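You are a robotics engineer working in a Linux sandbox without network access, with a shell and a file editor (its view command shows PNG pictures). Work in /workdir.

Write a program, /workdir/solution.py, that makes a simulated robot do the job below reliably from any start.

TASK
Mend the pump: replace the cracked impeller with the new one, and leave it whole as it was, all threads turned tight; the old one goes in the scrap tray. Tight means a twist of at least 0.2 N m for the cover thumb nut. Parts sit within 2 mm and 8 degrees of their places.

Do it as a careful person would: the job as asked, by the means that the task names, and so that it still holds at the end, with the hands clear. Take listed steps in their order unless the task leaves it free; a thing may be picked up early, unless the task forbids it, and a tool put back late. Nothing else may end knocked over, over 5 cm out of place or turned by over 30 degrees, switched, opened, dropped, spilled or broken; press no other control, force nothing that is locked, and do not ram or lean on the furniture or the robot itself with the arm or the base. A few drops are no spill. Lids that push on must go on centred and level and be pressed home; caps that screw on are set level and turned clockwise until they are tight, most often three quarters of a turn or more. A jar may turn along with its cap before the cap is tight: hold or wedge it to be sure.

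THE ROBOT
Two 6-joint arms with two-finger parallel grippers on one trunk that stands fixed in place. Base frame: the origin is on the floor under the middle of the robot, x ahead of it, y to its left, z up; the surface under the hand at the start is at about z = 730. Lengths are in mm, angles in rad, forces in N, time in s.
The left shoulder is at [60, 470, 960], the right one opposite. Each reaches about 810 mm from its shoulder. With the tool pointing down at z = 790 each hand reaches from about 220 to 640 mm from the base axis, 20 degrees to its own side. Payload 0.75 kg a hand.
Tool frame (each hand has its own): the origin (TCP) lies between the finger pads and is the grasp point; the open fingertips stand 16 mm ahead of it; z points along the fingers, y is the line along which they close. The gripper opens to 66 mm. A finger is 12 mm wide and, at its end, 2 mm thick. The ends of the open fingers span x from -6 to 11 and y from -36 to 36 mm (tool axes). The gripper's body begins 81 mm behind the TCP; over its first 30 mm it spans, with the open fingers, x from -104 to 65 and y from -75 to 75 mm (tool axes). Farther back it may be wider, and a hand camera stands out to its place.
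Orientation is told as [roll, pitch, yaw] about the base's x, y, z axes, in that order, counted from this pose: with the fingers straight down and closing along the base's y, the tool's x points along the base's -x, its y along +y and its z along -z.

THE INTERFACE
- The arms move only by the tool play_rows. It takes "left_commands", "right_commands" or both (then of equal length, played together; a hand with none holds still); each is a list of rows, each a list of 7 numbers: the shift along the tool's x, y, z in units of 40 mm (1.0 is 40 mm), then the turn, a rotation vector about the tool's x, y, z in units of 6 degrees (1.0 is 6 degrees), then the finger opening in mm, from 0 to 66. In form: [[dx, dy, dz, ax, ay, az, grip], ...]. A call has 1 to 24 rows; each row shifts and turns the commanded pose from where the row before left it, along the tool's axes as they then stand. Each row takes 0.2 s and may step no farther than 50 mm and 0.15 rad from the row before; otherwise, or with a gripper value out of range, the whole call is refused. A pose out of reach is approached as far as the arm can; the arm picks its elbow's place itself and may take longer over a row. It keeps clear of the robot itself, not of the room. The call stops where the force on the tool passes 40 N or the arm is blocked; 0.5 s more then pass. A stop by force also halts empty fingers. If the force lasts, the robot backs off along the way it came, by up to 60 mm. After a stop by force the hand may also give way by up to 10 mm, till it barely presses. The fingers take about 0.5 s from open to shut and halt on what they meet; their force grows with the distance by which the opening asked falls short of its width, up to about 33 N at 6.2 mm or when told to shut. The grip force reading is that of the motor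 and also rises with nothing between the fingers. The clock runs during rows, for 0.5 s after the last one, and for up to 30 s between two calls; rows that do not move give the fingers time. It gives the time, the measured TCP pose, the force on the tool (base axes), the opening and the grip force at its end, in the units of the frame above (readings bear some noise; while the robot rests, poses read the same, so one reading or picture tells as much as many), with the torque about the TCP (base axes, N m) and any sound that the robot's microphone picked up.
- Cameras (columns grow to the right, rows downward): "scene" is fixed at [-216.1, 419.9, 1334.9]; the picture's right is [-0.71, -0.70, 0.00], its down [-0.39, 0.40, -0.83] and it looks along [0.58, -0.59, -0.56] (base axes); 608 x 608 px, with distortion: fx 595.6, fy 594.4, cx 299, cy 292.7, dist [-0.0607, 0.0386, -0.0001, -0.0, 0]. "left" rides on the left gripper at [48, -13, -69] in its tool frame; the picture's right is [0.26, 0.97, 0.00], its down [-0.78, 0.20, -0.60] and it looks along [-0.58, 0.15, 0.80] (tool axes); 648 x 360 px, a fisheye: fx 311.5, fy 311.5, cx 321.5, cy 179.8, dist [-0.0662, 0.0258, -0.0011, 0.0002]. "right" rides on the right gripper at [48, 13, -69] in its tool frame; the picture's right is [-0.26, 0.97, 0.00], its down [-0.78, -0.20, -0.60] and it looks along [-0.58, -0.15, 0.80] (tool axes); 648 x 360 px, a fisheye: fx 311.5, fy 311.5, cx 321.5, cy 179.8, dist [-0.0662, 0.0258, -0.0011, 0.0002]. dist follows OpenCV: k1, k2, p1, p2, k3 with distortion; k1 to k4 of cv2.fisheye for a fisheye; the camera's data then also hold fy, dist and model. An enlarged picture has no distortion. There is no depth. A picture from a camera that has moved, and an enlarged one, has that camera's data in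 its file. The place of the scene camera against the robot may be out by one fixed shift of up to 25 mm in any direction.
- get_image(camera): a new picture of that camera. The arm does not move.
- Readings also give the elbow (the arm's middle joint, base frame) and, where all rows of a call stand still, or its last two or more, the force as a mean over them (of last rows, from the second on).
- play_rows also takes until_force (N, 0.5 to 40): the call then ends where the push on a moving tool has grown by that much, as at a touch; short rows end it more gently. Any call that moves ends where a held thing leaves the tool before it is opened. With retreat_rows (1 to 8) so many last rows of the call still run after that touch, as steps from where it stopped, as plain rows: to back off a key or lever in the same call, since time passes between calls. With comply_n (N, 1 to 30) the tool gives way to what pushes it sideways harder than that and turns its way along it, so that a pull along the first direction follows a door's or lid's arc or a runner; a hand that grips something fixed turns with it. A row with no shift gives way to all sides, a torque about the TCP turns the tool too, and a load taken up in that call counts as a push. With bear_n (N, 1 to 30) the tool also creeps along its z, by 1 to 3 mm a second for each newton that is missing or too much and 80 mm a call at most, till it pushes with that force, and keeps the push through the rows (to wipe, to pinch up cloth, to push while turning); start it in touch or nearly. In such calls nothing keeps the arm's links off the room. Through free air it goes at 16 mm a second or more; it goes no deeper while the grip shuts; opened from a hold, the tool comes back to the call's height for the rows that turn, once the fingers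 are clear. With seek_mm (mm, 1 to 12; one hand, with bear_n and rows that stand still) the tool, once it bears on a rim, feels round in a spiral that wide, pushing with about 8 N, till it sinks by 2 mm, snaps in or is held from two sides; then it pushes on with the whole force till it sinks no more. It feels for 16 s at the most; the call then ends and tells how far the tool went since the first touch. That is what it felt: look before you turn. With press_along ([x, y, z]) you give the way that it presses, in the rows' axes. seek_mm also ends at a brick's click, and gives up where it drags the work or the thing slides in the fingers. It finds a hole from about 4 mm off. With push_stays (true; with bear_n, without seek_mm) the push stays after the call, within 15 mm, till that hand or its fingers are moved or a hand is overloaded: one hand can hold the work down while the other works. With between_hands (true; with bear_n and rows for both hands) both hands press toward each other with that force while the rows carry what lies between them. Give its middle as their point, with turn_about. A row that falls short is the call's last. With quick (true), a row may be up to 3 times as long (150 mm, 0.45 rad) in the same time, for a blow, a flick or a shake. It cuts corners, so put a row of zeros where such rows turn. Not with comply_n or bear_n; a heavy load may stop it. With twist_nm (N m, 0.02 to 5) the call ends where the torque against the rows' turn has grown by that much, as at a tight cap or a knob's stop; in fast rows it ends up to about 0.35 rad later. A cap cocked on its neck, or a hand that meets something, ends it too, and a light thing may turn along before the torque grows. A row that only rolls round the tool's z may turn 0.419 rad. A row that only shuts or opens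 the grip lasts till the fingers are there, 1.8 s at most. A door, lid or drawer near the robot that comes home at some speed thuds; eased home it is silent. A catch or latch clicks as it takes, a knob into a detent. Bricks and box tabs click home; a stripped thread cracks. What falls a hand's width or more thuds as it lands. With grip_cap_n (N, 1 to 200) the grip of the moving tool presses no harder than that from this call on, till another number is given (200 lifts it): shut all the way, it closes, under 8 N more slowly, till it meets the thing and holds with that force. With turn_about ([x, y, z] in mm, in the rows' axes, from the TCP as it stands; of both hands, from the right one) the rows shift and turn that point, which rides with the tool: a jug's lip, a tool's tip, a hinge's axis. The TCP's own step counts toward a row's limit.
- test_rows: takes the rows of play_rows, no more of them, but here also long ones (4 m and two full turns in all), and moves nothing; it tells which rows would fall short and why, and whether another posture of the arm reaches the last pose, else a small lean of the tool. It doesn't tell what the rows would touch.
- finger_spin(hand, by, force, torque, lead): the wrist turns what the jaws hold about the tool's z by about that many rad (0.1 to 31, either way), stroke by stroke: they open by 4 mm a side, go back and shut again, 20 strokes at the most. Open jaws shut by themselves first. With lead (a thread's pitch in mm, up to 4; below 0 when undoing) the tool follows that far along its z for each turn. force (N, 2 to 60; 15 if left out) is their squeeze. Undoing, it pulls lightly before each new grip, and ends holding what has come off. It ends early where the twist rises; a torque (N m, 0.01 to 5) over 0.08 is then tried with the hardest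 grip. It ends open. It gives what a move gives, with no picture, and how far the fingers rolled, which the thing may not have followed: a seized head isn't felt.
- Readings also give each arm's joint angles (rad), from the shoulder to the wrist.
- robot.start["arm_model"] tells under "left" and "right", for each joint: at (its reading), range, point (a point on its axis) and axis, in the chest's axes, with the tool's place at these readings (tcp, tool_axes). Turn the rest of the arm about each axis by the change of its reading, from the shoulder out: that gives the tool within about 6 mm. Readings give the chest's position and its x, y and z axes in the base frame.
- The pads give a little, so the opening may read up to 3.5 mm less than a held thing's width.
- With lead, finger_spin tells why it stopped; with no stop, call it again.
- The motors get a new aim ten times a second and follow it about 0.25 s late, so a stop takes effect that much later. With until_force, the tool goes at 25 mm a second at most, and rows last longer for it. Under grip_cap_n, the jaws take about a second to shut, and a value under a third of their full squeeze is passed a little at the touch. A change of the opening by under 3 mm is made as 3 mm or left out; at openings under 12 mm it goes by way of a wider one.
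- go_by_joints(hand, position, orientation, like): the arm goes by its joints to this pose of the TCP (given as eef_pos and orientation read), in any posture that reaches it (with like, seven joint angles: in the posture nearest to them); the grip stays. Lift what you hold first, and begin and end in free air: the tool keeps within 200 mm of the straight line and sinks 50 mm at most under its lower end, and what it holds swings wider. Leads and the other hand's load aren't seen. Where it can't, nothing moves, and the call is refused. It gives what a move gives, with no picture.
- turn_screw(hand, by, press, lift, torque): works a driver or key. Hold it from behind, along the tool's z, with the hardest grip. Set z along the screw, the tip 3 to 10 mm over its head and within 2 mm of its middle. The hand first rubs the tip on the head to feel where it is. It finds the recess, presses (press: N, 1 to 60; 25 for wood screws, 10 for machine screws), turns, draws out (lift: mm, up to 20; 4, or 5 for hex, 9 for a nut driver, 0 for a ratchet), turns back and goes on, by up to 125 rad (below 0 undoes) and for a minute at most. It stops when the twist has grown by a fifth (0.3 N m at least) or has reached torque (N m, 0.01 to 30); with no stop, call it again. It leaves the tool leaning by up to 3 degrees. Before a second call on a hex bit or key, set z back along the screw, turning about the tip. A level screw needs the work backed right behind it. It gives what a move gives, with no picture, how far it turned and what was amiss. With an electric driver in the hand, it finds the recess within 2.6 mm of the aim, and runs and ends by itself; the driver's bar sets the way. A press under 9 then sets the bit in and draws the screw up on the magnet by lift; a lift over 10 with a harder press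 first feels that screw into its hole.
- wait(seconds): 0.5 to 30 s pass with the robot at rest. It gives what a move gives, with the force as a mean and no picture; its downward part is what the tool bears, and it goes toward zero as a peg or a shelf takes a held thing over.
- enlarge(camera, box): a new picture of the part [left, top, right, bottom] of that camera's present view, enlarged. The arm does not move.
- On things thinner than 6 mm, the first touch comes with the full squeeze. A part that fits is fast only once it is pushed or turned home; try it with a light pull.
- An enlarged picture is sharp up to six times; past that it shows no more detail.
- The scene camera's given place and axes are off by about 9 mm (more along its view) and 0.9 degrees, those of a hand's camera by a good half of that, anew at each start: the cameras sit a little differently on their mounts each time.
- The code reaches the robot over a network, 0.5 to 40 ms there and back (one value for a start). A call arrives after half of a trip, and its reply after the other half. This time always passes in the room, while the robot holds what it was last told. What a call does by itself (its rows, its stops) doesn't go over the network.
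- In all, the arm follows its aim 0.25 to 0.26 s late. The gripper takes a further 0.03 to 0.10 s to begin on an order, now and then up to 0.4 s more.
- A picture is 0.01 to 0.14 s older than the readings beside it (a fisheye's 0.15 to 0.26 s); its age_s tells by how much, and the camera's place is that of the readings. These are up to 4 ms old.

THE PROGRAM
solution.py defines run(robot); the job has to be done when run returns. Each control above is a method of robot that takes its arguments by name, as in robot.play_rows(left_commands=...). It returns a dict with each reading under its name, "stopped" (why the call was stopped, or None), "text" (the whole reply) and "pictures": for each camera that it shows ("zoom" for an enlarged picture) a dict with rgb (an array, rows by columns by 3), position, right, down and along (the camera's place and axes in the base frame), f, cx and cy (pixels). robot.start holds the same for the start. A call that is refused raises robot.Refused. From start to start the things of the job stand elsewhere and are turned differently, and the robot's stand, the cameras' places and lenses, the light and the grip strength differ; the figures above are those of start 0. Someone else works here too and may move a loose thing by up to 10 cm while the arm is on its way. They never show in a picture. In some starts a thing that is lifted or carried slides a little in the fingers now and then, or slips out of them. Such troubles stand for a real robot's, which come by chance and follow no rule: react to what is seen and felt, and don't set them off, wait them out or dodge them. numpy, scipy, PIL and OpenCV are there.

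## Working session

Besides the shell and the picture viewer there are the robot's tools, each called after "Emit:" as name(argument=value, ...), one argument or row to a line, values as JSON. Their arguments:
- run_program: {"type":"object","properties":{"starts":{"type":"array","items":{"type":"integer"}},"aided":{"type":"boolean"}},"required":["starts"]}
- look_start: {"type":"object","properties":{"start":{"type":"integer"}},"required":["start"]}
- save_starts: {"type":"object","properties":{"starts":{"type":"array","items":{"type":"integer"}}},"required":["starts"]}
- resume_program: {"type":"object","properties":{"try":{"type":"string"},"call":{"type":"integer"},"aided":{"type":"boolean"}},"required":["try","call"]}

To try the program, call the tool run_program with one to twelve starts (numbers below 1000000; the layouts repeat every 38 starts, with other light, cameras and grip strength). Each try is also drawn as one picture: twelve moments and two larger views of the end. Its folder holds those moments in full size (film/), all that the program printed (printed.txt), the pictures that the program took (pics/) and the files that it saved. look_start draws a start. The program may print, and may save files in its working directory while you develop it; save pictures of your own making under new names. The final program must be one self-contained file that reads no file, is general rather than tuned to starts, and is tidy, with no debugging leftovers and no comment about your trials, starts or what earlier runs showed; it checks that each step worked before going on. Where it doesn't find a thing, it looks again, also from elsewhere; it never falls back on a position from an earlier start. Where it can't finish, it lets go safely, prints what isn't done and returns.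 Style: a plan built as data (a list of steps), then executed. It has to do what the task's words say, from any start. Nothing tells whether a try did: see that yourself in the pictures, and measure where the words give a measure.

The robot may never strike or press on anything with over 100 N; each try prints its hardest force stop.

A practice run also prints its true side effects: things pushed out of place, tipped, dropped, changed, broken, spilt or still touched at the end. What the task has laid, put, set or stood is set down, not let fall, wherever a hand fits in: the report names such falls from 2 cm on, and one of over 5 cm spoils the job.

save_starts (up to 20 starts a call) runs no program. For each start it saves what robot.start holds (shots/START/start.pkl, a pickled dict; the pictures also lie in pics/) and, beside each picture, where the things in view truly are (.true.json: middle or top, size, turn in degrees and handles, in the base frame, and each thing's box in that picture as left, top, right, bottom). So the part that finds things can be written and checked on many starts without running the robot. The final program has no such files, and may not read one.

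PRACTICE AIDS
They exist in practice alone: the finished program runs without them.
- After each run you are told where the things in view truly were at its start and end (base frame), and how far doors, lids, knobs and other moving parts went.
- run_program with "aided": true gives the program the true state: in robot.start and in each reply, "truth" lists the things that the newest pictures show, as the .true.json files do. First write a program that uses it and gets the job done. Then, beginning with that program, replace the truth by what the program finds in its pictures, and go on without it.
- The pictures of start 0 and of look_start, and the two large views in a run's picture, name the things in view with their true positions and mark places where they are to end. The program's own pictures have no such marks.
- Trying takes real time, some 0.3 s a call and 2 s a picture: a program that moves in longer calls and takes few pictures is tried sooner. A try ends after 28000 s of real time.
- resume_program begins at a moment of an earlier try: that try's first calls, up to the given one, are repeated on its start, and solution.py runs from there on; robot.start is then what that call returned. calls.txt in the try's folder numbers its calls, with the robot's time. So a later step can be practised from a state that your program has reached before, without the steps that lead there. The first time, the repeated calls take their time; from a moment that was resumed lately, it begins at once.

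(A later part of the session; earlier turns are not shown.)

```bash
cd /workdir; cat src/a_geom.py src/b_shapes.py src/c_pics.py
```

```text
import copy
from contextlib import suppress
from dataclasses import dataclass
from itertools import islice

import cv2
import numpy as np
from scipy.ndimage import gaussian_filter1d
from scipy.optimize import least_squares
from scipy.spatial import ConvexHull
from scipy.spatial.transform import Rotation

# ---------------------------------------------------------------- poses

UP = np.array([0.0, 0.0, 1.0])
FINGERS_DOWN = np.diag([-1.0, 1.0, -1.0])
WRIST = 200.0               # how far the wrist is behind the TCP


def turn(vector):
    return Rotation.from_rotvec(vector).as_matrix()


def turn_of(matrix):
    return Rotation.from_matrix(matrix[:3, :3]).as_rotvec()


def frame(place=(0, 0, 0), axes=None):
    pose = np.eye(4)
    pose[:3, 3] = place
    if axes is not None:
        pose[:3, :3] = axes
    return pose


def upright(place, yaw=0.0):
    return frame(place, turn(UP * yaw))


def tipped(tilt):
    return frame(axes=turn([0, tilt, 0]))


def nudge(six):
    """The pose that shifts by six[:3] and turns by six[3:]."""
    return frame(six[:3], turn(six[3:]))


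def six_of(pose):
    return np.r_[pose[:3, 3], turn_of(pose)]


def inv(pose):
    return frame(-pose[:3, :3].T @ pose[:3, 3], pose[:3, :3].T)


def carry(pose, points):
    return np.asarray(points, float) @ pose[:3, :3].T + pose[:3, 3]


def carry_each(poses, points):
    return points @ poses[:, :3, :3].swapaxes(1, 2) + poses[:, None, :3, 3]


def raised(pose, height):
    return frame(UP * height) @ pose


def unit(v):
    return v / (np.linalg.norm(v, axis=-1, keepdims=True) + 1e-12)


def yaw_of(pose):
    return np.arctan2(-pose[..., 0, 1], pose[..., 1, 1])


def tilt_of(pose):
    return np.arccos(np.clip(pose[..., 2, 2], -1, 1))


def wrap(angle, period=2 * np.pi):
    return (angle + period / 2) % period - period / 2


def around(point, reach):
    """An area, as its two corners."""
    return point[:2] + np.outer([-1, 1], np.broadcast_to(reach, 2))


def inside(points, area):
    return np.all((points[..., :2] >= area[0]) & (points[..., :2] <= area[1]), -1)


def spread(mm, degrees):
    """Standard deviations of a pose, from one or three lengths and angles."""
    return np.r_[np.broadcast_to(mm, 3), np.radians(np.broadcast_to(degrees, 3))]


def pointing_down(place, yaw, lean=0.0):
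    """A tool pose with the fingers down, or leaning forward about their closing line."""
    return upright(place, yaw) @ tipped(-lean) @ frame(axes=FINGERS_DOWN)


def wrist_of(tool):
    return tool[..., :3, 3] - WRIST * tool[..., :3, 2]


# ---------------------------------------------------------------- shapes

# Steel looks grey or glares, a mirror may look like anything, shade is darker than what is round it, busy is uneven.
GREY, BRASS, BLUE, RED, DARK, STEEL, MIRROR, SHADE, BUSY, LIGHT = range(10)


def circle(radius, at=(0, 0), sides=32):
    angles = (np.arange(sides) + 0.5) * 2 * np.pi / sides
    return np.c_[np.cos(angles), np.sin(angles)] * radius + at


def hull(*outlines):
    points = np.vstack(outlines)
    return points[ConvexHull(points).vertices]


def oblong(half_x, half_y, radius):
    return hull(*[circle(radius, (sx * (half_x - radius), sy * (half_y - radius)), 12)
                  for sx in (-1, 1) for sy in (-1, 1)])


class Solid:
    """A convex solid between two outlines, with points sampled along its edges."""

    def __init__(self, colour, outline, low, high, top=None, pose=np.eye(4), sure=1.0, step=1.5, bore=None):
        """sure: the weight of its edges; bore: the radius and floor of a hole down the z axis."""
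        count = len(outline)
        a = carry(pose, np.c_[outline, np.full(count, low)])
        b = carry(pose, np.c_[outline if top is None else top, np.full(count, high)])
        a2, b2 = np.roll(a, -1, 0), np.roll(b, -1, 0)
        sides = unit(np.cross(a2 - a, b - a))
        lid = np.tile(pose[:3, 2], (count, 1))
        self.colour, self.bore, self.middle = colour, bore, np.mean([a, b], (0, 1))
        self.radius = np.linalg.norm([a, b] - self.middle, axis=2).max()
        self.normals = np.vstack([sides, lid[0], -lid[0]])
        self.offsets = np.sum(self.normals * np.vstack([a, b[0], a[0]]), 1)
        edges = zip(np.vstack([a, b, a]), np.vstack([a2, b2, b]), np.vstack([sides] * 3),
                    np.vstack([-lid, lid, np.roll(sides, 1, 0)]))
        samples = []
        for start, end, face1, face2 in edges:
            length = np.linalg.norm(end - start)
            n = max(1, round(length / step))
            for k in range(n):
                samples.append(np.r_[start + (end - start) * (k + 0.5) / n, (end - start) / length,
                                     face1, face2, sure * length / n / step])
        self.samples = np.array(samples)

    def may_meet(self, origin, rays):
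        """Which of the rays pass through the ball round this solid."""
        away = self.middle - origin
        tangent = away @ away - self.radius ** 2
        return np.flatnonzero(rays @ away > (tangent ** 0.5 if tangent > 0 else -np.inf))

    def cast(self, origin, rays):
        """The distance along each ray to this solid (infinite where it misses)."""
        slope = self.normals @ rays.T
        slope[np.abs(slope) < 1e-9] = 1e-9
        reach = (self.offsets - self.normals @ origin)[:, None] / slope
        enter = np.where(slope < 0, reach, -np.inf).max(0)
        leave = np.where(slope > 0, reach, np.inf).min(0)
        if self.bore:
            radius, floor = self.bore
            a, b, c = np.sum(rays[:, :2] ** 2, 1) + 1e-9, rays[:, :2] @ origin[:2], origin[:2] @ origin[:2]
            half = np.sqrt(np.maximum(b * b - a * (c - radius ** 2), 0)) / a
            beyond = np.minimum(half - b / a, (floor - origin[2]) / np.minimum(rays[:, 2], -1e-9))
            enter = np.where(np.abs(enter + b / a) < half, beyond, enter)
        return np.where((enter < leave) & (enter > 0), enter, np.inf)


def placed(solids, pose):
    """Copies of solids, moved (or squashed) by a matrix."""
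    copies, back = [copy.copy(solid) for solid in solids], np.linalg.inv(pose)[:3, :3]
    for solid in copies:
        points, ways, face1, face2, sure = np.split(solid.samples, [3, 6, 9, 12], 1)
        solid.samples = np.c_[carry(pose, points), ways @ pose[:3, :3].T, unit(face1 @ back), unit(face2 @ back), sure]
        solid.middle, solid.normals = carry(pose, solid.middle), solid.normals @ back
        solid.offsets = solid.offsets + solid.normals @ pose[:3, 3]
    return copies


def cast(bodies, rays):
    """Distance to, and colour of, what rays from a camera meet among (solids, pose) pairs."""
    distance, colour = np.full(len(rays), np.inf), np.full(len(rays), GREY)
    for solids, pose in bodies:
        origin, local = inv(pose)[:3, 3], rays @ pose[:3, :3]
        for solid in solids:
            aimed = solid.may_meet(origin, local)
            if len(aimed):
                hit = solid.cast(origin, local[aimed])
                nearer = hit < distance[aimed]
                distance[aimed[nearer]], colour[aimed[nearer]] = hit[nearer], solid.colour
    return distance, colour


# ---------------------------------------------------------------- pictures


def ramp(x, low, high):
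    return np.clip((x - low) / (high - low), 0, 1)


class Picture:
    """A white-balanced picture, its lens, and how much each pixel shows of each colour."""

    def __init__(self, data):
        self.pose = frame(data["position"], Rotation.from_matrix(
            np.c_[data["right"], data["down"], data["along"]]).as_matrix())
        self.focal = np.array([data["f"], data.get("fy", data["f"])])
        self.centre = np.array([data["cx"], data["cy"]]) - 0.5
        self.size = np.array(data["rgb"].shape[1::-1])
        self.slants = np.linspace(0, 1.35, 1400)
        k = data.get("dist", np.zeros(4))
        if data.get("model") == "fisheye":
            self.radii = self.slants * np.polyval([k[3], k[2], k[1], k[0], 1], self.slants ** 2)
        else:
            self.radii = np.tan(self.slants) * np.polyval([k[1], k[0], 1], np.tan(self.slants) ** 2)
        self.rgb = self.balance(data["rgb"].astype(np.float32))
        r, g, b = np.moveaxis(cv2.GaussianBlur(self.rgb, (0, 0), 0.7), 2, 0)
        top = np.maximum(np.maximum(r, g), b)
        red = ramp((r - g) / (top + 0.1), 0.42, 0.58) * ramp((g - b) / (top + 0.1), 0.25, 0.12)
        brass = ramp((np.minimum(r, g) - b) / (top + 0.1), 0.12, 0.3) * (1 - red)
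        blue = ramp((b - r) / (top + 0.1), 0.12, 0.3)
        plain = np.clip(1 - red - brass - blue, 0, 1)
        dark = plain * ramp(top, 0.42, 0.22)
        shade = ramp(top / (cv2.dilate(top, np.ones((19, 19))) + 0.01), 0.9, 0.5)
        busy = ramp(cv2.blur(np.abs(top - cv2.blur(top, (7, 7))), (5, 5)), 0.01, 0.04)
        steel = plain - dark
        grey = steel * ramp(cv2.blur(np.float32(data["rgb"].max(2)), (3, 3)), 252, 240)
        self.colours = np.dstack([grey, brass, blue, red, dark, steel, steel, shade, busy, top])
        self.blurred = cv2.GaussianBlur(self.colours, (0, 0), 1.5)
        self.has_pump = False

    @staticmethod
    def balance(rgb):
        """Scale the channels so that the commonest near-grey, the bench, becomes 1."""
        pixels = cv2.blur(rgb, (5, 5))[::4, ::4].reshape(-1, 3) + 1
        top = pixels.max(1)
        pixels = pixels[(top > 70) & (top < 250) & (pixels.min(1) > 0.68 * top)]
        if len(pixels) < 50:
            return rgb / 180
        tints = np.log(pixels[:, [0, 2]] / pixels[:, [1]])
        votes, red, blue = np.histogram2d(*tints.T, 40, [[-0.4, 0.4]] * 2)
        i, j = np.unravel_index(cv2.GaussianBlur(votes, (0, 0), 1.5).argmax(), votes.shape)
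        near = np.linalg.norm(tints - [red[i] + 0.01, blue[j] + 0.01], axis=1) < 0.08
        return rgb / np.median(pixels[near], 0).astype(np.float32)

    def project(self, points):
        """Pixels of points given in the camera's frame."""
        aside = np.linalg.norm(points[..., :2], axis=-1, keepdims=True) + 1e-9
        radius = np.interp(np.arctan2(aside, points[..., 2:]), self.slants, self.radii)
        return points[..., :2] / aside * radius * self.focal + self.centre

    def rays(self, pixels):
        flat = (np.asarray(pixels, float) - self.centre) / self.focal
        radius = np.linalg.norm(flat, axis=-1, keepdims=True) + 1e-9
        slant = np.interp(radius, self.radii, self.slants)
        return np.concatenate([flat / radius * np.sin(slant), np.cos(slant)], -1)

    def shows(self, pixels, margin=3):
        inside = np.all((pixels >= margin) & (pixels <= self.size - 1 - margin), -1)
        return inside & (np.linalg.norm((pixels - self.centre) / self.focal, axis=-1) < 1.02)

    @staticmethod
    def read(image, pixels):
        """Values of an image at a rows-by-columns grid of pixels."""
        pixels = pixels.astype(np.float32)
        return cv2.remap(image, pixels[..., 0], pixels[..., 1], cv2.INTER_LINEAR, None, cv2.BORDER_REPLICATE)


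class Outline:
    """The edges of a body that a picture should show, with the colours on their two sides."""

    def __init__(self, picture, solids, pose, others=()):
        samples = np.vstack([solid.samples for solid in solids])
        points = carry(pose, samples[:, :3])
        sight = unit(points) @ pose[:3, :3]
        front1, front2 = (np.sum(samples[:, k:k + 3] * sight, 1) < 0 for k in (6, 9))
        crease = np.sum(samples[:, 6:9] * samples[:, 9:12], 1) < 0.8
        keep = ((front1 != front2) | (front1 & crease)) & (samples[:, 12] > 0)
        keep &= picture.shows(picture.project(points), -40)
        samples, points = samples[keep], points[keep]
        pixels = picture.project(points)
        along = picture.project(points + 0.1 * samples[:, 3:6] @ pose[:3, :3].T) - pixels
        normals = unit(along) @ [[0, 1], [-1, 0]]
        bodies = [(solids, pose), *others]
        open_view = cast(bodies, unit(points))[0] > np.linalg.norm(points, axis=1) - 0.4
        inner, outer = (cast(bodies, picture.rays(pixels + side * normals))[1] for side in (-1.5, 1.5))
        keep = open_view & (inner != outer)
        self.points, self.pixels, self.normals = samples[keep, :3], pixels[keep], normals[keep]
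        self.inner, self.outer = inner[keep], outer[keep]
        low, high = np.minimum(self.inner, self.outer), np.maximum(self.inner, self.outer)
        self.vague = (high == MIRROR) | ((high == STEEL) & (low == GREY))
        self.weights = np.minimum(np.linalg.norm(along[keep], axis=1) * 5, 1) * samples[keep, 12]

    def evidence(self, picture, pixels, reach):
        """How well each place across each edge looks like that edge."""
        offsets = np.arange(-reach - 4, reach + 4.1, 0.5)
        lines = pixels[:, None] + offsets[:, None] * self.normals[:, None]
        aside = self.normals[:, None] @ [[0, 1], [-1, 0]]
        profile = sum(picture.read(picture.rgb, lines + k * aside) for k in (-1, 0, 1)) / 3
        light = np.clip(profile.max(2).mean(1, keepdims=True), 0.25, 1)
        slope = np.linalg.norm(gaussian_filter1d(profile, 1.6, 1, order=1), axis=2) / light
        colours, rows = picture.read(picture.colours, lines), np.arange(len(pixels))
        contrast = colours[rows, :, self.inner] - colours[rows, :, self.outer]
        contrast = gaussian_filter1d(contrast, 1.5, 1)
        match = np.clip((contrast[:, :-8] - contrast[:, 8:])[:, 4:-4] / 1.2, 0, 1)
        match[self.vague] = 0.5 + match[self.vague] / 2
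        return offsets[8:-8], slope[:, 8:-8], match * picture.shows(lines[:, 8:-8])

    def find(self, picture, pixels, reach):
        """The offset across each edge at which the picture shows it, and how clearly."""
        offsets, slope, match = self.evidence(picture, pixels, reach)
        left, mid, right = slope[:, :-2], slope[:, 1:-1], slope[:, 2:]
        clear = np.sqrt(np.minimum(mid / 0.08, 1)) * match[:, 1:-1] * ((mid >= left) & (mid > right))
        best = (clear * mid ** 0.3 * np.exp(-0.7 * (offsets[1:-1] / reach) ** 2)).argmax(1)
        left, mid, right, clear = (a[np.arange(len(best)), best] for a in (left, mid, right, clear))
        return offsets[1:-1][best] + 0.25 * np.clip((right - left) / (2 * mid - left - right + 1e-9), -1, 1), clear


def slid(picture, solids, pose, others=(), radius=60):
    """How well a body's colours can be laid on the picture's by swinging it about the camera, and that pose."""
    edges = Outline(picture, solids, pose, others)
    shown = picture.shows(edges.pixels)
    if not shown.any():
        return 0.0, pose
    steps = np.arange(-radius, radius + 1, 2.0)
    shifts = np.stack(np.meshgrid(steps, steps), -1).reshape(-1, 2)
    inner, outer = ((edges.pixels + side * 3 * edges.normals)[:, None] + shifts for side in (-1, 1))
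    rows, step = np.arange(len(inner)), picture.read(picture.blurred, inner) - picture.read(picture.blurred, outer)
    score = np.maximum(step[rows, :, edges.inner] - step[rows, :, edges.outer], 0)
    score += edges.vague[:, None] * np.minimum(np.abs(step[..., LIGHT]) / 0.25, 1)
    score = edges.weights @ (score * picture.shows(inner) * picture.shows(outer)) / (edges.weights.sum() + 20)
    middle = edges.pixels[shown].mean(0)
    swing = np.cross(picture.rays(middle), picture.rays(middle + shifts[score.argmax()]))
    return score.max(), frame(axes=turn(swing)) @ pose


def colours_agree(picture, solids, pose, others):
    """Whether a body's colours explain the picture clearly better than those of what would show without it."""
    pixels = picture.project(carry(pose, np.vstack([solid.samples[::5, :3] for solid in solids])))
    pixels = np.stack(np.meshgrid(*np.linspace(pixels.min(0), pixels.max(0), 24).T), -1).reshape(-1, 2)
    (near, own), (far, other) = (cast(bodies, picture.rays(pixels)) for bodies in ([(solids, pose)], others))
    telling = (near < far) & (own != other) & ((own < STEEL) | np.isin(other, (BRASS, BLUE, RED))) & picture.shows(pixels)
    seen, rows = picture.read(picture.colours, pixels[None])[0], np.arange(len(pixels))
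    return np.sum((seen[rows, own] - seen[rows, other] - 0.2) * telling) > -3


def depth_of(picture, bodies):
    """How far the bodies are at every fourth pixel, with their outlines a little widened."""
    pixels = np.stack(np.meshgrid(*[np.arange(0, size, 4) for size in picture.size]), -1)
    depth = cast(bodies, picture.rays(pixels.reshape(-1, 2)))[0].reshape(pixels.shape[:2])
    return cv2.erode(np.float32(np.minimum(depth, 1000)), np.ones((2, 2)))


def plan_view(picture, depth, points, colour):
    """How much of a colour the picture shows at a grid of points, and which of them nothing known hides."""
    pixels = picture.project(points)
    shown = picture.shows(pixels) & (picture.read(depth, pixels / 4) > np.linalg.norm(points, axis=-1) - 25)
    return picture.read(np.ascontiguousarray(picture.colours[..., colour]), pixels) * shown, np.float32(shown)


def likely_places(picture, camera, depth, marks, area, level):
    """Places in an area, the likeliest first, where rings of colour lie as a thing's marks say."""
    rim, size = max(mark[3] for mark in marks), marks[0][3]
    x, y = (np.arange(low - rim, high + rim, 2.0) for low, high in np.transpose(area))
    places = np.stack(np.meshgrid(x, y, [level], indexing="ij"), -1)[:, :, 0]
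    fault = 0
    for colour, height, inner, outer, least, most in marks:
        layer, shown = plan_view(picture, depth, carry(inv(camera), places + UP * height), colour)
        steps = np.arange(-(outer // 2), outer // 2 + 1) * 2
        radii = np.hypot(*np.meshgrid(steps, steps))
        ring = np.float32((radii >= inner) & (radii <= outer))
        layer, shown = (cv2.filter2D(image, -1, ring / ring.sum()) for image in (layer, shown))
        share = layer / (shown + 1e-3)
        fault = fault + np.maximum(least - share, 0) + np.maximum(share - most, 0) + np.maximum(0.5 - shown, 0)
    overhead = unit(camera[:3, 3] - places)[..., 2] > 0.6
    score = cv2.GaussianBlur(np.exp(-6 * fault), (0, 0), size / 8 + 0.3) * inside(places, area) * overhead
    while score.max() > 0.08:
        place = places[np.unravel_index(score.argmax(), score.shape)]
        score[np.linalg.norm(places - place, axis=2) < size + 15] = 0
        yield place


class Fit:
    """The pose of a body in a camera's frame that best lays its edges on the picture's."""

    def __init__(self, picture, solids, guess, doubt, others=(), about=np.eye(4), reaches=(8, 5, 3, 2), start=None):
        """doubt: how far the guess may be out, along the axes of the frame about (body's frame)."""
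        self.pose, self.support, self.seen = guess if start is None else start, 0.0, 0.0
        prior = self.information = np.linalg.inv(doubt if doubt.ndim == 2 else np.diag(doubt ** 2))
        six = six_of(inv(guess @ about) @ self.pose @ about)

        def moved(change):
            return guess @ about @ nudge(change) @ inv(about)

        for reach in reaches:
            edges = Outline(picture, solids, self.pose, others)
            self.edges = edges  #D
            if len(edges.points) < 5:
                break
            offsets, clear = edges.find(picture, edges.pixels, reach)
            targets = np.sum(edges.pixels * edges.normals, 1) + offsets

            def across(change):
                return np.sum(picture.project(carry(moved(change), edges.points)) * edges.normals, 1)

            now = across(six)
            slopes = np.stack([(across(six + step) - now) / step.sum() for step in np.diag(spread(0.01, 0.01))], 1)
            change = np.zeros(6)
            for scale in np.geomspace(reach, max(reach / 5, 0.6), 8):
                misses = targets - now - slopes @ change
                weights = edges.weights * clear / (1 + (misses / scale) ** 2) ** 2 / max(scale, 1.5) ** 2
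                self.information = prior + slopes.T @ (weights[:, None] * slopes)
                change = np.linalg.solve(self.information, slopes.T @ (weights * (targets - now)) - prior @ six)
            six = six + change
            self.pose = moved(six)
            self.misses, self.clear = misses, clear  #D
            found = (clear > 0.25) & (np.abs(misses) < 1.2) & picture.shows(edges.pixels)
            lit = picture.read(picture.blurred, edges.pixels[None])[0, :, LIGHT] > 0.25
            self.seen = edges.weights @ (np.where(found | lit, 1, 0.3) * picture.shows(edges.pixels))
            self.support = edges.weights @ found / max(self.seen, 1)
        self.doubt = np.linalg.inv(self.information)
        self.merit = self.support ** 2 * self.seen
        self.good = self.support > 0.45 and self.seen > 30
        self.sure = self.support > 0.58 and self.seen > 55
```

```bash
cd /workdir; cat src/d_models.py src/e_arm.py
```

```text
# ---------------------------------------------------------------- the parts

BENCH = 730.0
STUD_Y = 54.0
SHAFT_Z = 52.0
FLANGE_Z = 80.0
TRAY_FLOOR = 4.0
LOZENGE = hull(circle(38, sides=64), circle(11, (0, STUD_Y)), circle(11, (0, -STUD_Y)))
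PAD_MIDDLE = (3.75, 0, 11)
YAWS = np.radians(np.arange(0, 360, 15))
LEANS = (0.0, 0.12, 0.24, 0.36, -0.12, -0.24)
STEEP_LEANS = (0.0, 0.3, 0.55, 0.66)


def spot(colour, radius, height, at=(0, 0), **options):
    """A flat disc, such as a hole seen from above."""
    return Solid(colour, circle(radius, at, 48 if radius > 10 else 16), height - 0.01, height, **options)


def make_pump():
    bore = (30, SHAFT_Z - 0.5)
    solids = [Solid(BLUE, oblong(55.7, 71, 2.5), 0, 3.3),
              Solid(BLUE, circle(24), 3, 45, sure=0),
              Solid(BRASS, circle(37.9, sides=48), 45, 72, sure=0.5, bore=bore),
              Solid(BRASS, LOZENGE, 70.4, FLANGE_Z, bore=bore),
              spot(SHADE, 34.8, FLANGE_Z + 0.02, bore=bore), spot(BRASS, 33.3, FLANGE_Z + 0.04, bore=bore)]
    for side in (-1, 1):
        port = frame((0, 0, 60.5), turn([0, side * np.pi / 2, 0]))
        solids += [Solid(BRASS, circle(9.1, sides=16), 30, 65.3, pose=port, sure=0.3),
                   Solid(STEEL, circle(3, (0, side * STUD_Y), 12), FLANGE_Z, 95, sure=0.5, step=0.7),
                   Solid(STEEL, circle(8.5, (side * 41.4, 56.5), 20), 3, 7.7),
                   Solid(STEEL, circle(8.5, (side * 41.4, -56.5), 20), 3, 7.7)]
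    return solids


def make_cover():
    return [Solid(BRASS, LOZENGE, 0, 5), Solid(BRASS, circle(15), 5, 20.5),
            *[spot(MIRROR, 3.7, 5.02, (0, side * STUD_Y), step=0.7) for side in (-1, 1)]]


def make_nut():
    return [Solid(MIRROR, circle(13), 4.7, 14, step=1), Solid(STEEL, circle(8.6, sides=24), 0, 4.7, sure=0.5, step=1),
            *[spot(SHADE, 3.2, height, sure=0.5, step=0.5) for height in (-0.02, 14.02)]]


def make_impeller(colour):
    solids = [Solid(colour, circle(11.5), 0, 27.5), Solid(BRASS, circle(9), 27.5, 42.7, sure=0.6, step=1),
              Solid(BRASS, circle(9), 42.7, 44, circle(7.6), step=1)]
    blade = np.array([[10, -2.7], [26, -1.6], [26, 1.6], [10, 2.7]])
    for k in range(6):
        pose = upright((0, 0, 0), (k + 0.5) * np.pi / 3)
        solids += [Solid(colour, outline, 0, 27.5, pose=pose) for outline in (blade, circle(2.5, (26.5, 0), 10))]
    return solids


def make_tray():
    return [Solid(RED, oblong(57.5, 47.5, 6), 0, 22, oblong(60, 50, 6), bore=(46, TRAY_FLOOR))]


def make_fingers(opening):
    fingers = []
    for side in (-1, 1):
        def section(back, front, inner, outer):
            low, high = np.sort(side * (opening / 2 + np.array([inner, outer])))
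            return np.array([[back, low], [front, low], [front, high], [back, high]])

        knuckle = section(-11.9, 15, 2.8, 14.6)
        tip = Solid(DARK, knuckle, -15, 16, section(-1.25, 8.75, 0, 1.5), step=0.7)
        tip.samples[tip.samples[:, 2] < -10, 12] = 0
        fingers += [tip, Solid(DARK, section(-20, 22, 4, 32), -50, -15, knuckle, sure=0, step=50),
                    Solid(DARK, section(-22, 26, 8, 44), -81, -50, section(-20, 22, 4, 32), sure=0, step=50)]
    return fingers


@dataclass(eq=False)
class Seat:
    place: tuple            # of the part's foot, in the pump's frame
    entry: float            # how far above that the part first meets its guide
    rest: float             # how far above that it comes to rest, before any screwing
    period: float           # the turn after which the part fits the same


@dataclass(eq=False)
class Attitude:
    tilt: float             # of a thing that lies in this way
    waist: float            # how far up its axis the fingers then take it
    marks: list             # rings that give it away: colour, height, inner and outer radius, least and most share


@dataclass(eq=False)
class Box:
    half_x: float
    half_y: float
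    radius: float           # of its upright edges
    height: float
    at: tuple = (0, 0, 0)


@dataclass(eq=False)
class Thing:
    name: str
    solids: list
    bulk: list              # boxes that it fills
    attitudes: list         # upright first
    period: float           # the turn after which it looks the same, or 0 if it is round
    width: float = 0.0      # of what the fingers take it by
    pad: tuple = (2.5, 0, 11)   # the point of the tool that goes to its waist
    grip_force: float = 200.0
    soft: bool = False
    seat: Seat = None       # where it belongs in the pump
    seated: bool = False
    handled: bool = False
    lost: bool = True       # whether pose is only where to begin looking
    pose: np.ndarray = None
    undone: float = 0.0     # how far a nut is turned back from tight
    misses: tuple = ()      # places where it seemed to be, but a closer look didn't show it

    def __str__(self):
        return self.name

    @property
    def points(self):
        points = np.vstack([solid.samples[:, :3] for solid in self.solids])
        return points[::len(points) // 60]

    @property
    def attitude(self):
        return min(self.attitudes, key=lambda attitude: abs(attitude.tilt - tilt_of(self.pose)))

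    @property
    def fallen(self):
        return self.attitude.tilt > 0

    def lying(self, attitude, extra=0.0):
        """Its pose when it touches a level in an attitude, or tilted further, with its waist over the origin."""
        pose = tipped(attitude.tilt + extra) @ frame(-UP * attitude.waist)
        return raised(pose, -min(carry(pose, solid.samples[:, :3])[:, 2].min() for solid in self.solids))

    def settled(self, level):
        """The pose into which it falls from its present one."""
        attitude = self.attitude
        yaw = np.arctan2(self.pose[1, 2], self.pose[0, 2]) if 0 < attitude.tilt < np.pi else yaw_of(self.pose)
        return upright((*carry(self.pose, UP * attitude.waist)[:2], level), yaw) @ self.lying(attitude)

    def hold(self, yaw, lean, attitude=None):
        """Its pose in the frame of a tool that takes it; a leaning tool is raised by the dip of its fingertips."""
        attitude = attitude or self.attitude
        pad, dip = (PAD_MIDDLE, 0) if attitude.tilt else (self.pad, 7 * np.sin(abs(lean)))
        return frame(pad) @ inv(pointing_down(UP * dip, yaw, lean)) @ tipped(attitude.tilt) @ frame(-UP * attitude.waist)

    def holds(self, attitude):
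        """The ways of taking it. A fallen thing is taken from the side of its top, to be turned upright."""
        if not attitude.tilt:
            return np.array([self.hold(yaw, lean, attitude) for lean in LEANS for yaw in YAWS])
        yaws = YAWS[::2] if attitude.tilt == np.pi else [0.0]
        return np.array([self.hold(yaw + back * np.pi, lean if back else -lean, attitude)
                         for lean in STEEP_LEANS for yaw in yaws for back in (0, 1)])


def impeller(name, colour, grip_force):
    attitudes = [Attitude(0, 35, [(BRASS, 44, 0, 6, 0.6, 1), (colour, 20, 13, 28, 0.35, 1),
                                  (colour, 14, 42, 50, 0, 0.25), (BRASS, 44, 20, 36, 0, 0.15)]),
                 Attitude(np.pi / 2, 37, [(BRASS, 30, 0, 6, 0.6, 1), (colour, 30, 12, 36, 0.15, 1),
                                          (BRASS, 30, 20, 36, 0, 0.15)]),
                 Attitude(2.39, 39, [(colour, 25, 16, 40, 0.2, 1), (colour, 25, 64, 72, 0, 0.1)])]
    return Thing(name, make_impeller(colour), [Box(29, 29, 29, 28), Box(9, 9, 9, 44)], attitudes, np.pi / 3, 18,
                 grip_force=grip_force, soft=True, seat=Seat((0, 0, SHAFT_Z), 28, 0, np.pi / 3))


def thumb_nut(name, side):
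    ring = [(SHADE, 14, 0, 2, 0.6, 1), (SHADE, 14, 6, 10, 0, 0.15), (STEEL, 14, 6, 10, 0.4, 1)]
    attitudes = [Attitude(0, 6.8, ring), Attitude(np.pi / 2, 9.35, [(BUSY, 20, 0, 8, 0.7, 1), (STEEL, 20, 0, 6, 0.6, 1)]),
                 Attitude(np.pi, 5.3, ring)]
    return Thing(name, make_nut(), [Box(13, 13, 13, 14)], attitudes, 0, 26, (0.4, 0, 11),
                 seat=Seat((0, side * STUD_Y, FLANGE_Z + 5), 11, 6, np.pi / 6))


def pump_cover():
    marks = [(BRASS, 5, 0, 34, 0.85, 1), (BRASS, 5, 72, 84, 0, 0.1)]
    bulk = [Box(38, 38, 38, 5), Box(22, 65, 22, 5), Box(15, 15, 15, 21)]
    return Thing("cover", make_cover(), bulk, [Attitude(0, 12.3, marks)], np.pi, 30,
                 seat=Seat((0, 0, FLANGE_Z), 16, 0, 2 * np.pi))


def pump_body():
    marks = [(BRASS, 83, 0, 34, 0.85, 1), (BLUE, 3, 0, 60, 0.15, 1), (BRASS, 70, 80, 96, 0, 0.05)]
    bulk = [Box(56, 71, 3, 3.3), Box(66, 10, 1, 70), Box(38, 38, 38, FLANGE_Z), Box(22, 67, 22, FLANGE_Z),
            *[Box(3, 3, 3, 95, (0, y, 0)) for y in (-STUD_Y, STUD_Y)],
            *[Box(8.5, 8.5, 8.5, 8, (x, y, 0)) for x in (-41.4, 41.4) for y in (-56.5, 56.5)]]
    return Thing("pump", make_pump(), bulk, [Attitude(0, FLANGE_Z, marks)], np.pi)


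def scrap_tray():
    marks = [(RED, 10, 0, 42, 0.7, 1), (RED, 12, 88, 100, 0, 0.05)]
    bulk = [Box(60, 50, 6, TRAY_FLOOR), *[Box(2, 50, 1, 22, (x, 0, 0)) for x in (-58, 58)],
            *[Box(60, 2, 1, 22, (0, y, 0)) for y in (-48, 48)]]
    return Thing("scrap tray", make_tray(), bulk, [Attitude(0, 0, marks)], np.pi)


def on_pump(pose):
    return pose[2, 3] > BENCH + 45


def gap(points, pose, bulk):
    """The least distance from points (along their last axis but one) to the boxes of a bulk."""
    points, gaps = carry(inv(pose), points), []
    for box in bulk:
        x, y, z = np.moveaxis(points - box.at, -1, 0)
        dx, dy = np.abs(x) - box.half_x + box.radius, np.abs(y) - box.half_y + box.radius
        aside = np.hypot(np.maximum(dx, 0), np.maximum(dy, 0)) + np.minimum(np.maximum(dx, dy), 0) - box.radius
        gaps.append(np.maximum(aside, z - box.height).min(-1))
    return np.min(gaps, 0)


def hand_points(opening):
    """Points that outline a hand in its tool frame, all but the very ends of the fingers."""
    z = np.linspace(12, -81, 11)
    back, front, out = (np.interp(-z, [-16, 15, 45, 81], values)
                        for values in ([-1, -12, -20, -30], [9, 15, 22, 30], [1.5, 15, 33, 44]))
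    half = [np.c_[x, opening / 2 + out * share, z] for x in (back, front) for share in (1, 0.3)]
    half.append([(30, 75, -81), (-30, 75, -81), (45, 30, -56), (72, 30, -60), (72, 0, -60), (-65, 25, -95),
                 (-104, 25, -95), (-60, 25, -150), (55, 25, -110), (50, 25, -150)])
    return np.vstack([*half, np.vstack(half) * (1, -1, 1)])
# ---------------------------------------------------------------- the arms

MOVING_JOINTS = [0, 1, 3, 4, 5, 6]
SHOULDER = 1
LAGS = np.array([[-4, -35, -5, -3, -4, -3], [4, 10, 11, 3, 3, 3]]) / 1000   # by joint, turning either way
STRAIGHT, FULL_STRETCH = 605.5, 594.0   # from shoulder to wrist
FULL_ROLL = 2.8
NEGLIGIBLE = np.array([0.6, 1.5, 1.5, 1.5, 1.5, 3]) / 1000


class Trouble(Exception):
    """A step didn't work."""


class Moved(Trouble):
    """A thing has turned up in another place."""


class Arm:
    """One arm: its kinematics, what its camera has shown of their errors, and its moves."""

    def __init__(self, robot, name):
        self.robot, self.name = robot, name
        model, chest = robot.start["arm_model"][name], np.array(robot.start["chest position"])
        self.rest = np.array(model["at"])[MOVING_JOINTS]
        self.pivots = np.array(model["point"])[MOVING_JOINTS] + chest
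        self.axes = unit(np.array(model["axis"])[MOVING_JOINTS])
        self.tool = frame(model["tcp"] + chest, Rotation.from_matrix(np.transpose(model["tool_axes"])).as_matrix())
        self.lags, self.grip, self.held, self.hold = LAGS.copy(), 66.0, None, None
        self.note(robot.start)
        self.command = self.seen_from = self.reading
        self.mount = inv(self.reading) @ Picture(robot.start["pictures"][name]).pose
        self.errors = np.zeros(18)
        self.doubt = np.diag(np.r_[np.radians([0.4, 0.7, 0.7, 2, 2, 3]), spread(7, 0.4), spread(0.5, 0.3)] ** 2)

    def note(self, reply):
        self.reply = reply
        axes = Rotation.from_euler("xyz", reply[self.name + "_orientation"]).as_matrix() @ FINGERS_DOWN
        self.reading = frame(reply[self.name + "_eef_pos"], axes)
        self.joints = self.solve(self.reading, np.array(reply[self.name + "_joint angles"])[MOVING_JOINTS])
        self.opening = reply[self.name + "_opening"]
        self.push = reply[self.name + "_ft_force"][2]
        self.twist = reply[self.name + "_moment"][2]
        self.pinch = reply[self.name + "_finger_force"]
        return reply

    def forward(self, joints):
        """The tool's pose at these joint angles, and its Jacobian."""
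        pose, axes, pivots = np.eye(4), [], []
        for axis, pivot, turned in zip(self.axes, self.pivots, turn(self.axes * (joints - self.rest)[:, None])):
            axes.append(pose[:3, :3] @ axis)
            pivots.append(carry(pose, pivot))
            pose = pose @ frame(pivot - turned @ pivot, turned)
        pose = pose @ self.tool
        return pose, np.c_[np.cross(axes, pose[:3, 3] - pivots), axes].T

    def solve(self, goal, joints):
        for _ in range(40):
            pose, jacobian = self.forward(joints)
            step = np.linalg.solve(jacobian, np.r_[goal[:3, 3] - pose[:3, 3], turn_of(goal @ inv(pose))])
            joints = joints + step * min(1, 0.3 / (np.abs(step).max() + 1e-12))
            joints[2] = max(joints[2], 0.2)
            if np.abs(step).max() < 1e-6:
                break
        return joints

    def true_pose(self, joints, errors=None):
        """Where the tool really is: errors are joint offsets, a shift of the base, and a local rest."""
        errors = self.errors if errors is None else errors
        return nudge(errors[6:12]) @ self.forward(joints + errors[:6])[0] @ nudge(errors[12:])

    def true_joints(self, goal, near=None):
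        if near is None:
            hand = np.sign(self.axes[0, 2])
            near = np.array([hand * self.azimuth(wrist_of(goal)), 0.5, 1.2, 0, 1.4, -hand * self.wrist(goal)[1]])
        return self.solve(inv(self.base) @ goal @ inv(nudge(self.errors[12:])), near + self.errors[:6]) - self.errors[:6]

    @property
    def base(self):
        return nudge(self.errors[6:12])

    @property
    def pose(self):
        return self.true_pose(self.joints)

    @property
    def camera(self):
        return self.pose @ self.mount

    @property
    def lag(self):
        """How far each joint's command lies beyond the joint."""
        return self.solve(self.command, self.joints) - self.joints

    @property
    def shoulder(self):
        return carry(self.base, self.pivots[SHOULDER])

    def azimuth(self, place):
        away = place - self.shoulder
        return np.arctan2(away[..., 1], away[..., 0])

    def stretch(self, tool):
        """How far the wrist has to be from the shoulder."""
        return np.linalg.norm(wrist_of(tool) - self.shoulder, axis=-1)

    def wrist(self, tool):
        """How far the wrist has to bend, and to roll the hand from looking straight away from the shoulder."""
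        away, stretch = wrist_of(tool) - self.shoulder, self.stretch(tool)
        slope = (np.arcsin(away[..., 2] / stretch) - np.arccos(np.minimum(stretch / STRAIGHT, 1)))[..., None]
        forearm = np.cos(slope) * unit(away * (1, 1, 0)) + np.sin(slope) * UP
        x, y, z = np.moveaxis(np.sum(forearm[..., None] * tool[..., :3, :3], -2), -1, 0)
        return np.arccos(np.clip(z, -1, 1)), np.arctan2(-y, -x)

    def reaches(self, tool):
        bend, roll = self.wrist(tool)
        return (self.stretch(tool) < FULL_STRETCH - 2) & (abs(roll) < FULL_ROLL + 0.01) & (abs(bend - 1.2) < 0.85)

    def eased(self, tool):
        """The pose, drawn in toward the shoulder as far as the arm needs."""
        away = wrist_of(tool) - self.shoulder
        excess = np.hypot(*away[:2]) - np.sqrt((FULL_STRETCH - 4) ** 2 - away[2] ** 2)
        return frame(-max(excess, 0) * unit(away * (1, 1, 0))) @ tool

    # ---- seeing

    def look(self):
        """A picture, once the arm has come to rest. The local part of its errors fades with travel."""
        self.note(self.robot.wait(seconds=0.5))
        gone = six_of(inv(self.seen_from) @ self.reading)
        kept = np.exp(-(np.linalg.norm(gone[:3]) + 100 * np.linalg.norm(gone[3:]) + 10) / 150)
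        fade = np.r_[np.ones(12), np.full(6, kept)]
        self.seen_from, self.errors = self.reading, self.errors * fade
        fresh = np.r_[np.zeros(12), spread(0.7, 0.25) ** 2] * (1 - fade ** 2)
        self.doubt = self.doubt * np.outer(fade, fade) + np.diag(fresh)
        return Picture(self.robot.get_image(camera=self.name)["pictures"][self.name])

    def fingers(self):
        """The fingers as a body in the camera's frame."""
        return make_fingers(self.opening), inv(self.mount)

    def load(self):
        """The held thing as a body in the camera's frame; a soft one is squashed along the closing line."""
        share = min((self.opening + 0.5 + self.pinch / 28) / self.held.width, 1) if self.held.soft else 1
        squash = inv(self.hold) @ np.diag([1, share, 1, 1]) @ self.hold
        return placed(self.held.solids, squash), inv(self.mount) @ self.hold

    def find_mount(self, picture):
        """Place the camera on the hand by the fingers in its picture."""
        solids, guess = self.fingers()
        shifts = [(x, y, z) for x, y in ((0, 0), (-5, -5), (-5, 5), (5, -5), (5, 5)) for z in (-14, 0, 14)]
        fit = max((Fit(picture, solids, guess, spread(6, 0.4), (), inv(guess), (30, 20, 10, 5, 3, 2), frame(shift) @ guess)
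                   for shift in shifts), key=lambda fit: fit.support)
        say('mount', self.name, fit.support, inv(fit.pose)[:3, 3])  #D
        if fit.support > 0.68:
            self.mount = inv(fit.pose)
        return fit.support > 0.68

    def sight(self, picture, solids, pose, others, play=np.zeros(6), start=None):
        """Fit a body that has this much play (base axes) about a pose; also give the errors that would follow."""
        guess, axes = inv(self.camera) @ pose, np.kron(np.eye(2), pose[:3, :3])
        slopes = np.stack([six_of(inv(self.true_pose(self.joints, self.errors + step) @ self.mount @ guess) @ pose)
                           for step in np.eye(18) * 1e-4], 1) / 1e-4
        doubt = slopes @ self.doubt @ slopes.T + axes.T @ np.diag(play ** 2) @ axes
        fits = [Fit(picture, solids, guess, doubt, others)] if start is None else []
        if not fits or (fits[0].support < 0.75 and np.trace(doubt[:3, :3]) > 4 ** 2):
            start = slid(picture, solids, guess, others, 50)[1] if fits else start
            fits.append(Fit(picture, solids, guess, doubt, others, start=start, reaches=(14, 10, 8, 5, 3, 2)))
        fit = max(fits, key=lambda fit: fit.merit)
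        gain = self.doubt @ slopes.T @ np.linalg.inv(doubt)
        fit.errors = self.errors + gain @ six_of(inv(guess) @ fit.pose)
        fit.error_doubt = self.doubt - gain @ (doubt - fit.doubt) @ gain.T
        fit.place = self.true_pose(self.joints, fit.errors) @ self.mount @ fit.pose
        return fit

    def learn(self, fit):
        """Correct the arm's errors by a sighting, and tell where the body is."""
        self.errors, self.doubt = fit.errors, fit.error_doubt
        return fit.place

    # ---- moving

    def play(self, poses, grips=None, **options):
        """Command these poses, a row each."""
        for k in range(0, len(poses), 24):
            rows = []
            for n, pose in enumerate(poses[k:k + 24], k):
                step = six_of(inv(self.command) @ pose)
                self.command, self.grip = pose, float(grips[n]) if grips else self.grip
                rows.append([*np.round(step / spread(40, 6), 6).tolist(), self.grip])
            reply = self.note(self.robot.play_rows(**{self.name + "_commands": rows}, **options))
            if reply["stopped"] or "out of reach" in reply["text"]:
                say('STOP', reply["stopped"] or reply["text"][-420:-150])  #D
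                self.command = self.reading
                raise Trouble(reply["stopped"] or "a pose is out of reach")

    def line(self, start, end, stride=40):
        """Poses on a straight way between two sets of joint angles."""
        a, b = self.forward(start)[0], self.forward(end)[0]
        count = int(max(np.linalg.norm(b[:3, 3] - a[:3, 3]) / stride, np.linalg.norm(turn_of(inv(a) @ b)) / 0.14)) + 1
        while True:
            poses = [frame(a[:3, 3] + (b[:3, 3] - a[:3, 3]) * k, self.forward(start + (end - start) * k)[0][:3, :3])
                     for k in np.linspace(0, 1, count + 1)]
            if all(np.linalg.norm(turn_of(inv(p) @ q)) < 0.145 for p, q in zip(poses, poses[1:])):
                return poses[1:]
            count += 1

    def shift(self, change, stride=40, eager=1.0, free=True):
        """Change the joints by so much along a straight line, first taking up their friction."""
        before, lag, ways = self.joints, self.lag, (change > 0).astype(int)
        short = self.lags[ways, range(6)] - lag
        taut = before + lag + eager * short * (short * change > 0 if eager < 1 else change != 0)
        poses = self.line(before + lag, taut) + self.line(taut, taut + change, stride)
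        self.play(poses + poses[-1:])
        if free:
            surprise = (self.lag - self.lags[ways, range(6)]) * ((self.joints - before) * np.sign(change) > 0.004)
            self.lags += 0.45 * np.clip(surprise, -0.02, 0.02)
            self.lags[ways, range(6)] += 0.2 * np.clip(surprise, -0.02, 0.02)
            self.lags = np.clip(self.lags, LAGS - 0.06, LAGS + 0.06)

    def step(self, goal, stride=40, free=True):
        """Go straight to a pose; slowly, with a load that has slid toward the fingertips."""
        if self.stretch(goal) > FULL_STRETCH + 7:
            raise Trouble("a pose is out of reach")
        change = self.true_joints(goal) - self.joints
        self.shift(np.where(np.abs(change) < NEGLIGIBLE, 0, change), min(stride, 12) if self.loose else stride, free=free)

    def miss(self, goal, point):
        """How far a point of the tool, and the tool's turn, are from the goal's."""
        return np.r_[carry(goal, point) - carry(self.pose, point), turn_of(goal @ inv(self.pose))]

    def settle(self, goal, within, point=(0, 0, 12), short=0.0):
        """Trim the pose, by the joints that follow best, till it is within these bounds of the goal.

        With short, it stays so far above the goal, on the arc along which the shoulder alone would sink it.
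        """
        for count in range(7):
            miss, jacobian = self.miss(goal, point), self.forward(self.joints)[1]
            jacobian[:3] += np.cross(jacobian[3:].T, self.pose[:3, :3] @ point).T
            if short:
                arc = jacobian[:, SHOULDER] / jacobian[2, SHOULDER] * (1, 1, 0, 1, 1, 1)
                miss, jacobian = miss - arc * miss[2] + np.r_[UP * short, 0, 0, 0], jacobian - np.outer(arc, jacobian[2])
            if np.all(np.abs(miss) < within) or count == 6 or self.push > 18:
                say('   settled', count, miss[:3], np.degrees(miss[3:]))  #D
                return
            for joints in ([0, 2, 3, 4, 5], [0, 1, 2, 3, 4, 5]):
                change, part = np.zeros(6), jacobian[:, joints] / within[:, None]
                change[joints] = np.linalg.solve(part.T @ part + 200 * np.eye(len(joints)), part.T @ (miss / within))
                if np.all(np.abs(miss - jacobian @ change) < 0.6 * within):
                    break
            self.shift(np.where(np.abs(change) < NEGLIGIBLE / 2, 0, 0.8 * change), eager=0.6)

    def sink(self, depth):
        """Go down by the shoulder alone; friction keeps the other joints as they were trimmed."""
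        self.shift(-depth / self.forward(self.joints)[1][2, SHOULDER] * np.eye(6)[SHOULDER], stride=2, free=False)

    def squeeze(self, opening, **options):
        """Take the tension out of the joints, then move the fingers."""
        poses = self.line(self.joints + self.lag, self.joints + self.lags.mean(0))
        self.play(poses + poses[-1:], [self.grip] * len(poses) + [opening], **options)

    @property
    def empty(self):
        return self.opening < 4

    @property
    def loose(self):
        return bool(self.held) and carry(self.hold, UP * self.held.attitude.waist)[2] > self.held.pad[2] + 5

    def spin(self, angle):
        """Turn a hand that points down about its own axis."""
        count = int(abs(angle) / 0.41) + 1
        self.play([self.command @ upright((0, 0, 0), -angle * (k + 1) / count) for k in range(count)])

    def swing(self, angle, point):
        """Turn a leaning hand's closing line about a point of the tool, with the shoulder and elbow at rest."""
        start, joints, lag, poses = self.pose, self.joints, self.lag, []
        light = np.eye(6)[[0, 3, 4, 5]]

        def fault(change, way):
            pose = self.true_pose(joints + change @ light)
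            return np.r_[carry(pose - start, point)[:2], 100 * (pose[:3, 1] - way)]

        for share in np.linspace(0, 1, int(abs(angle) / 0.11) + 2)[1:]:
            change = least_squares(fault, np.zeros(4), args=[turn(UP * angle * share) @ start[:3, 1]]).x @ light
            joints, lag = joints + change, np.where(light.sum(0), np.clip(lag + 3 * change, *self.lags), lag)
            poses.append(self.forward(joints + lag)[0])
        self.play(poses)
```

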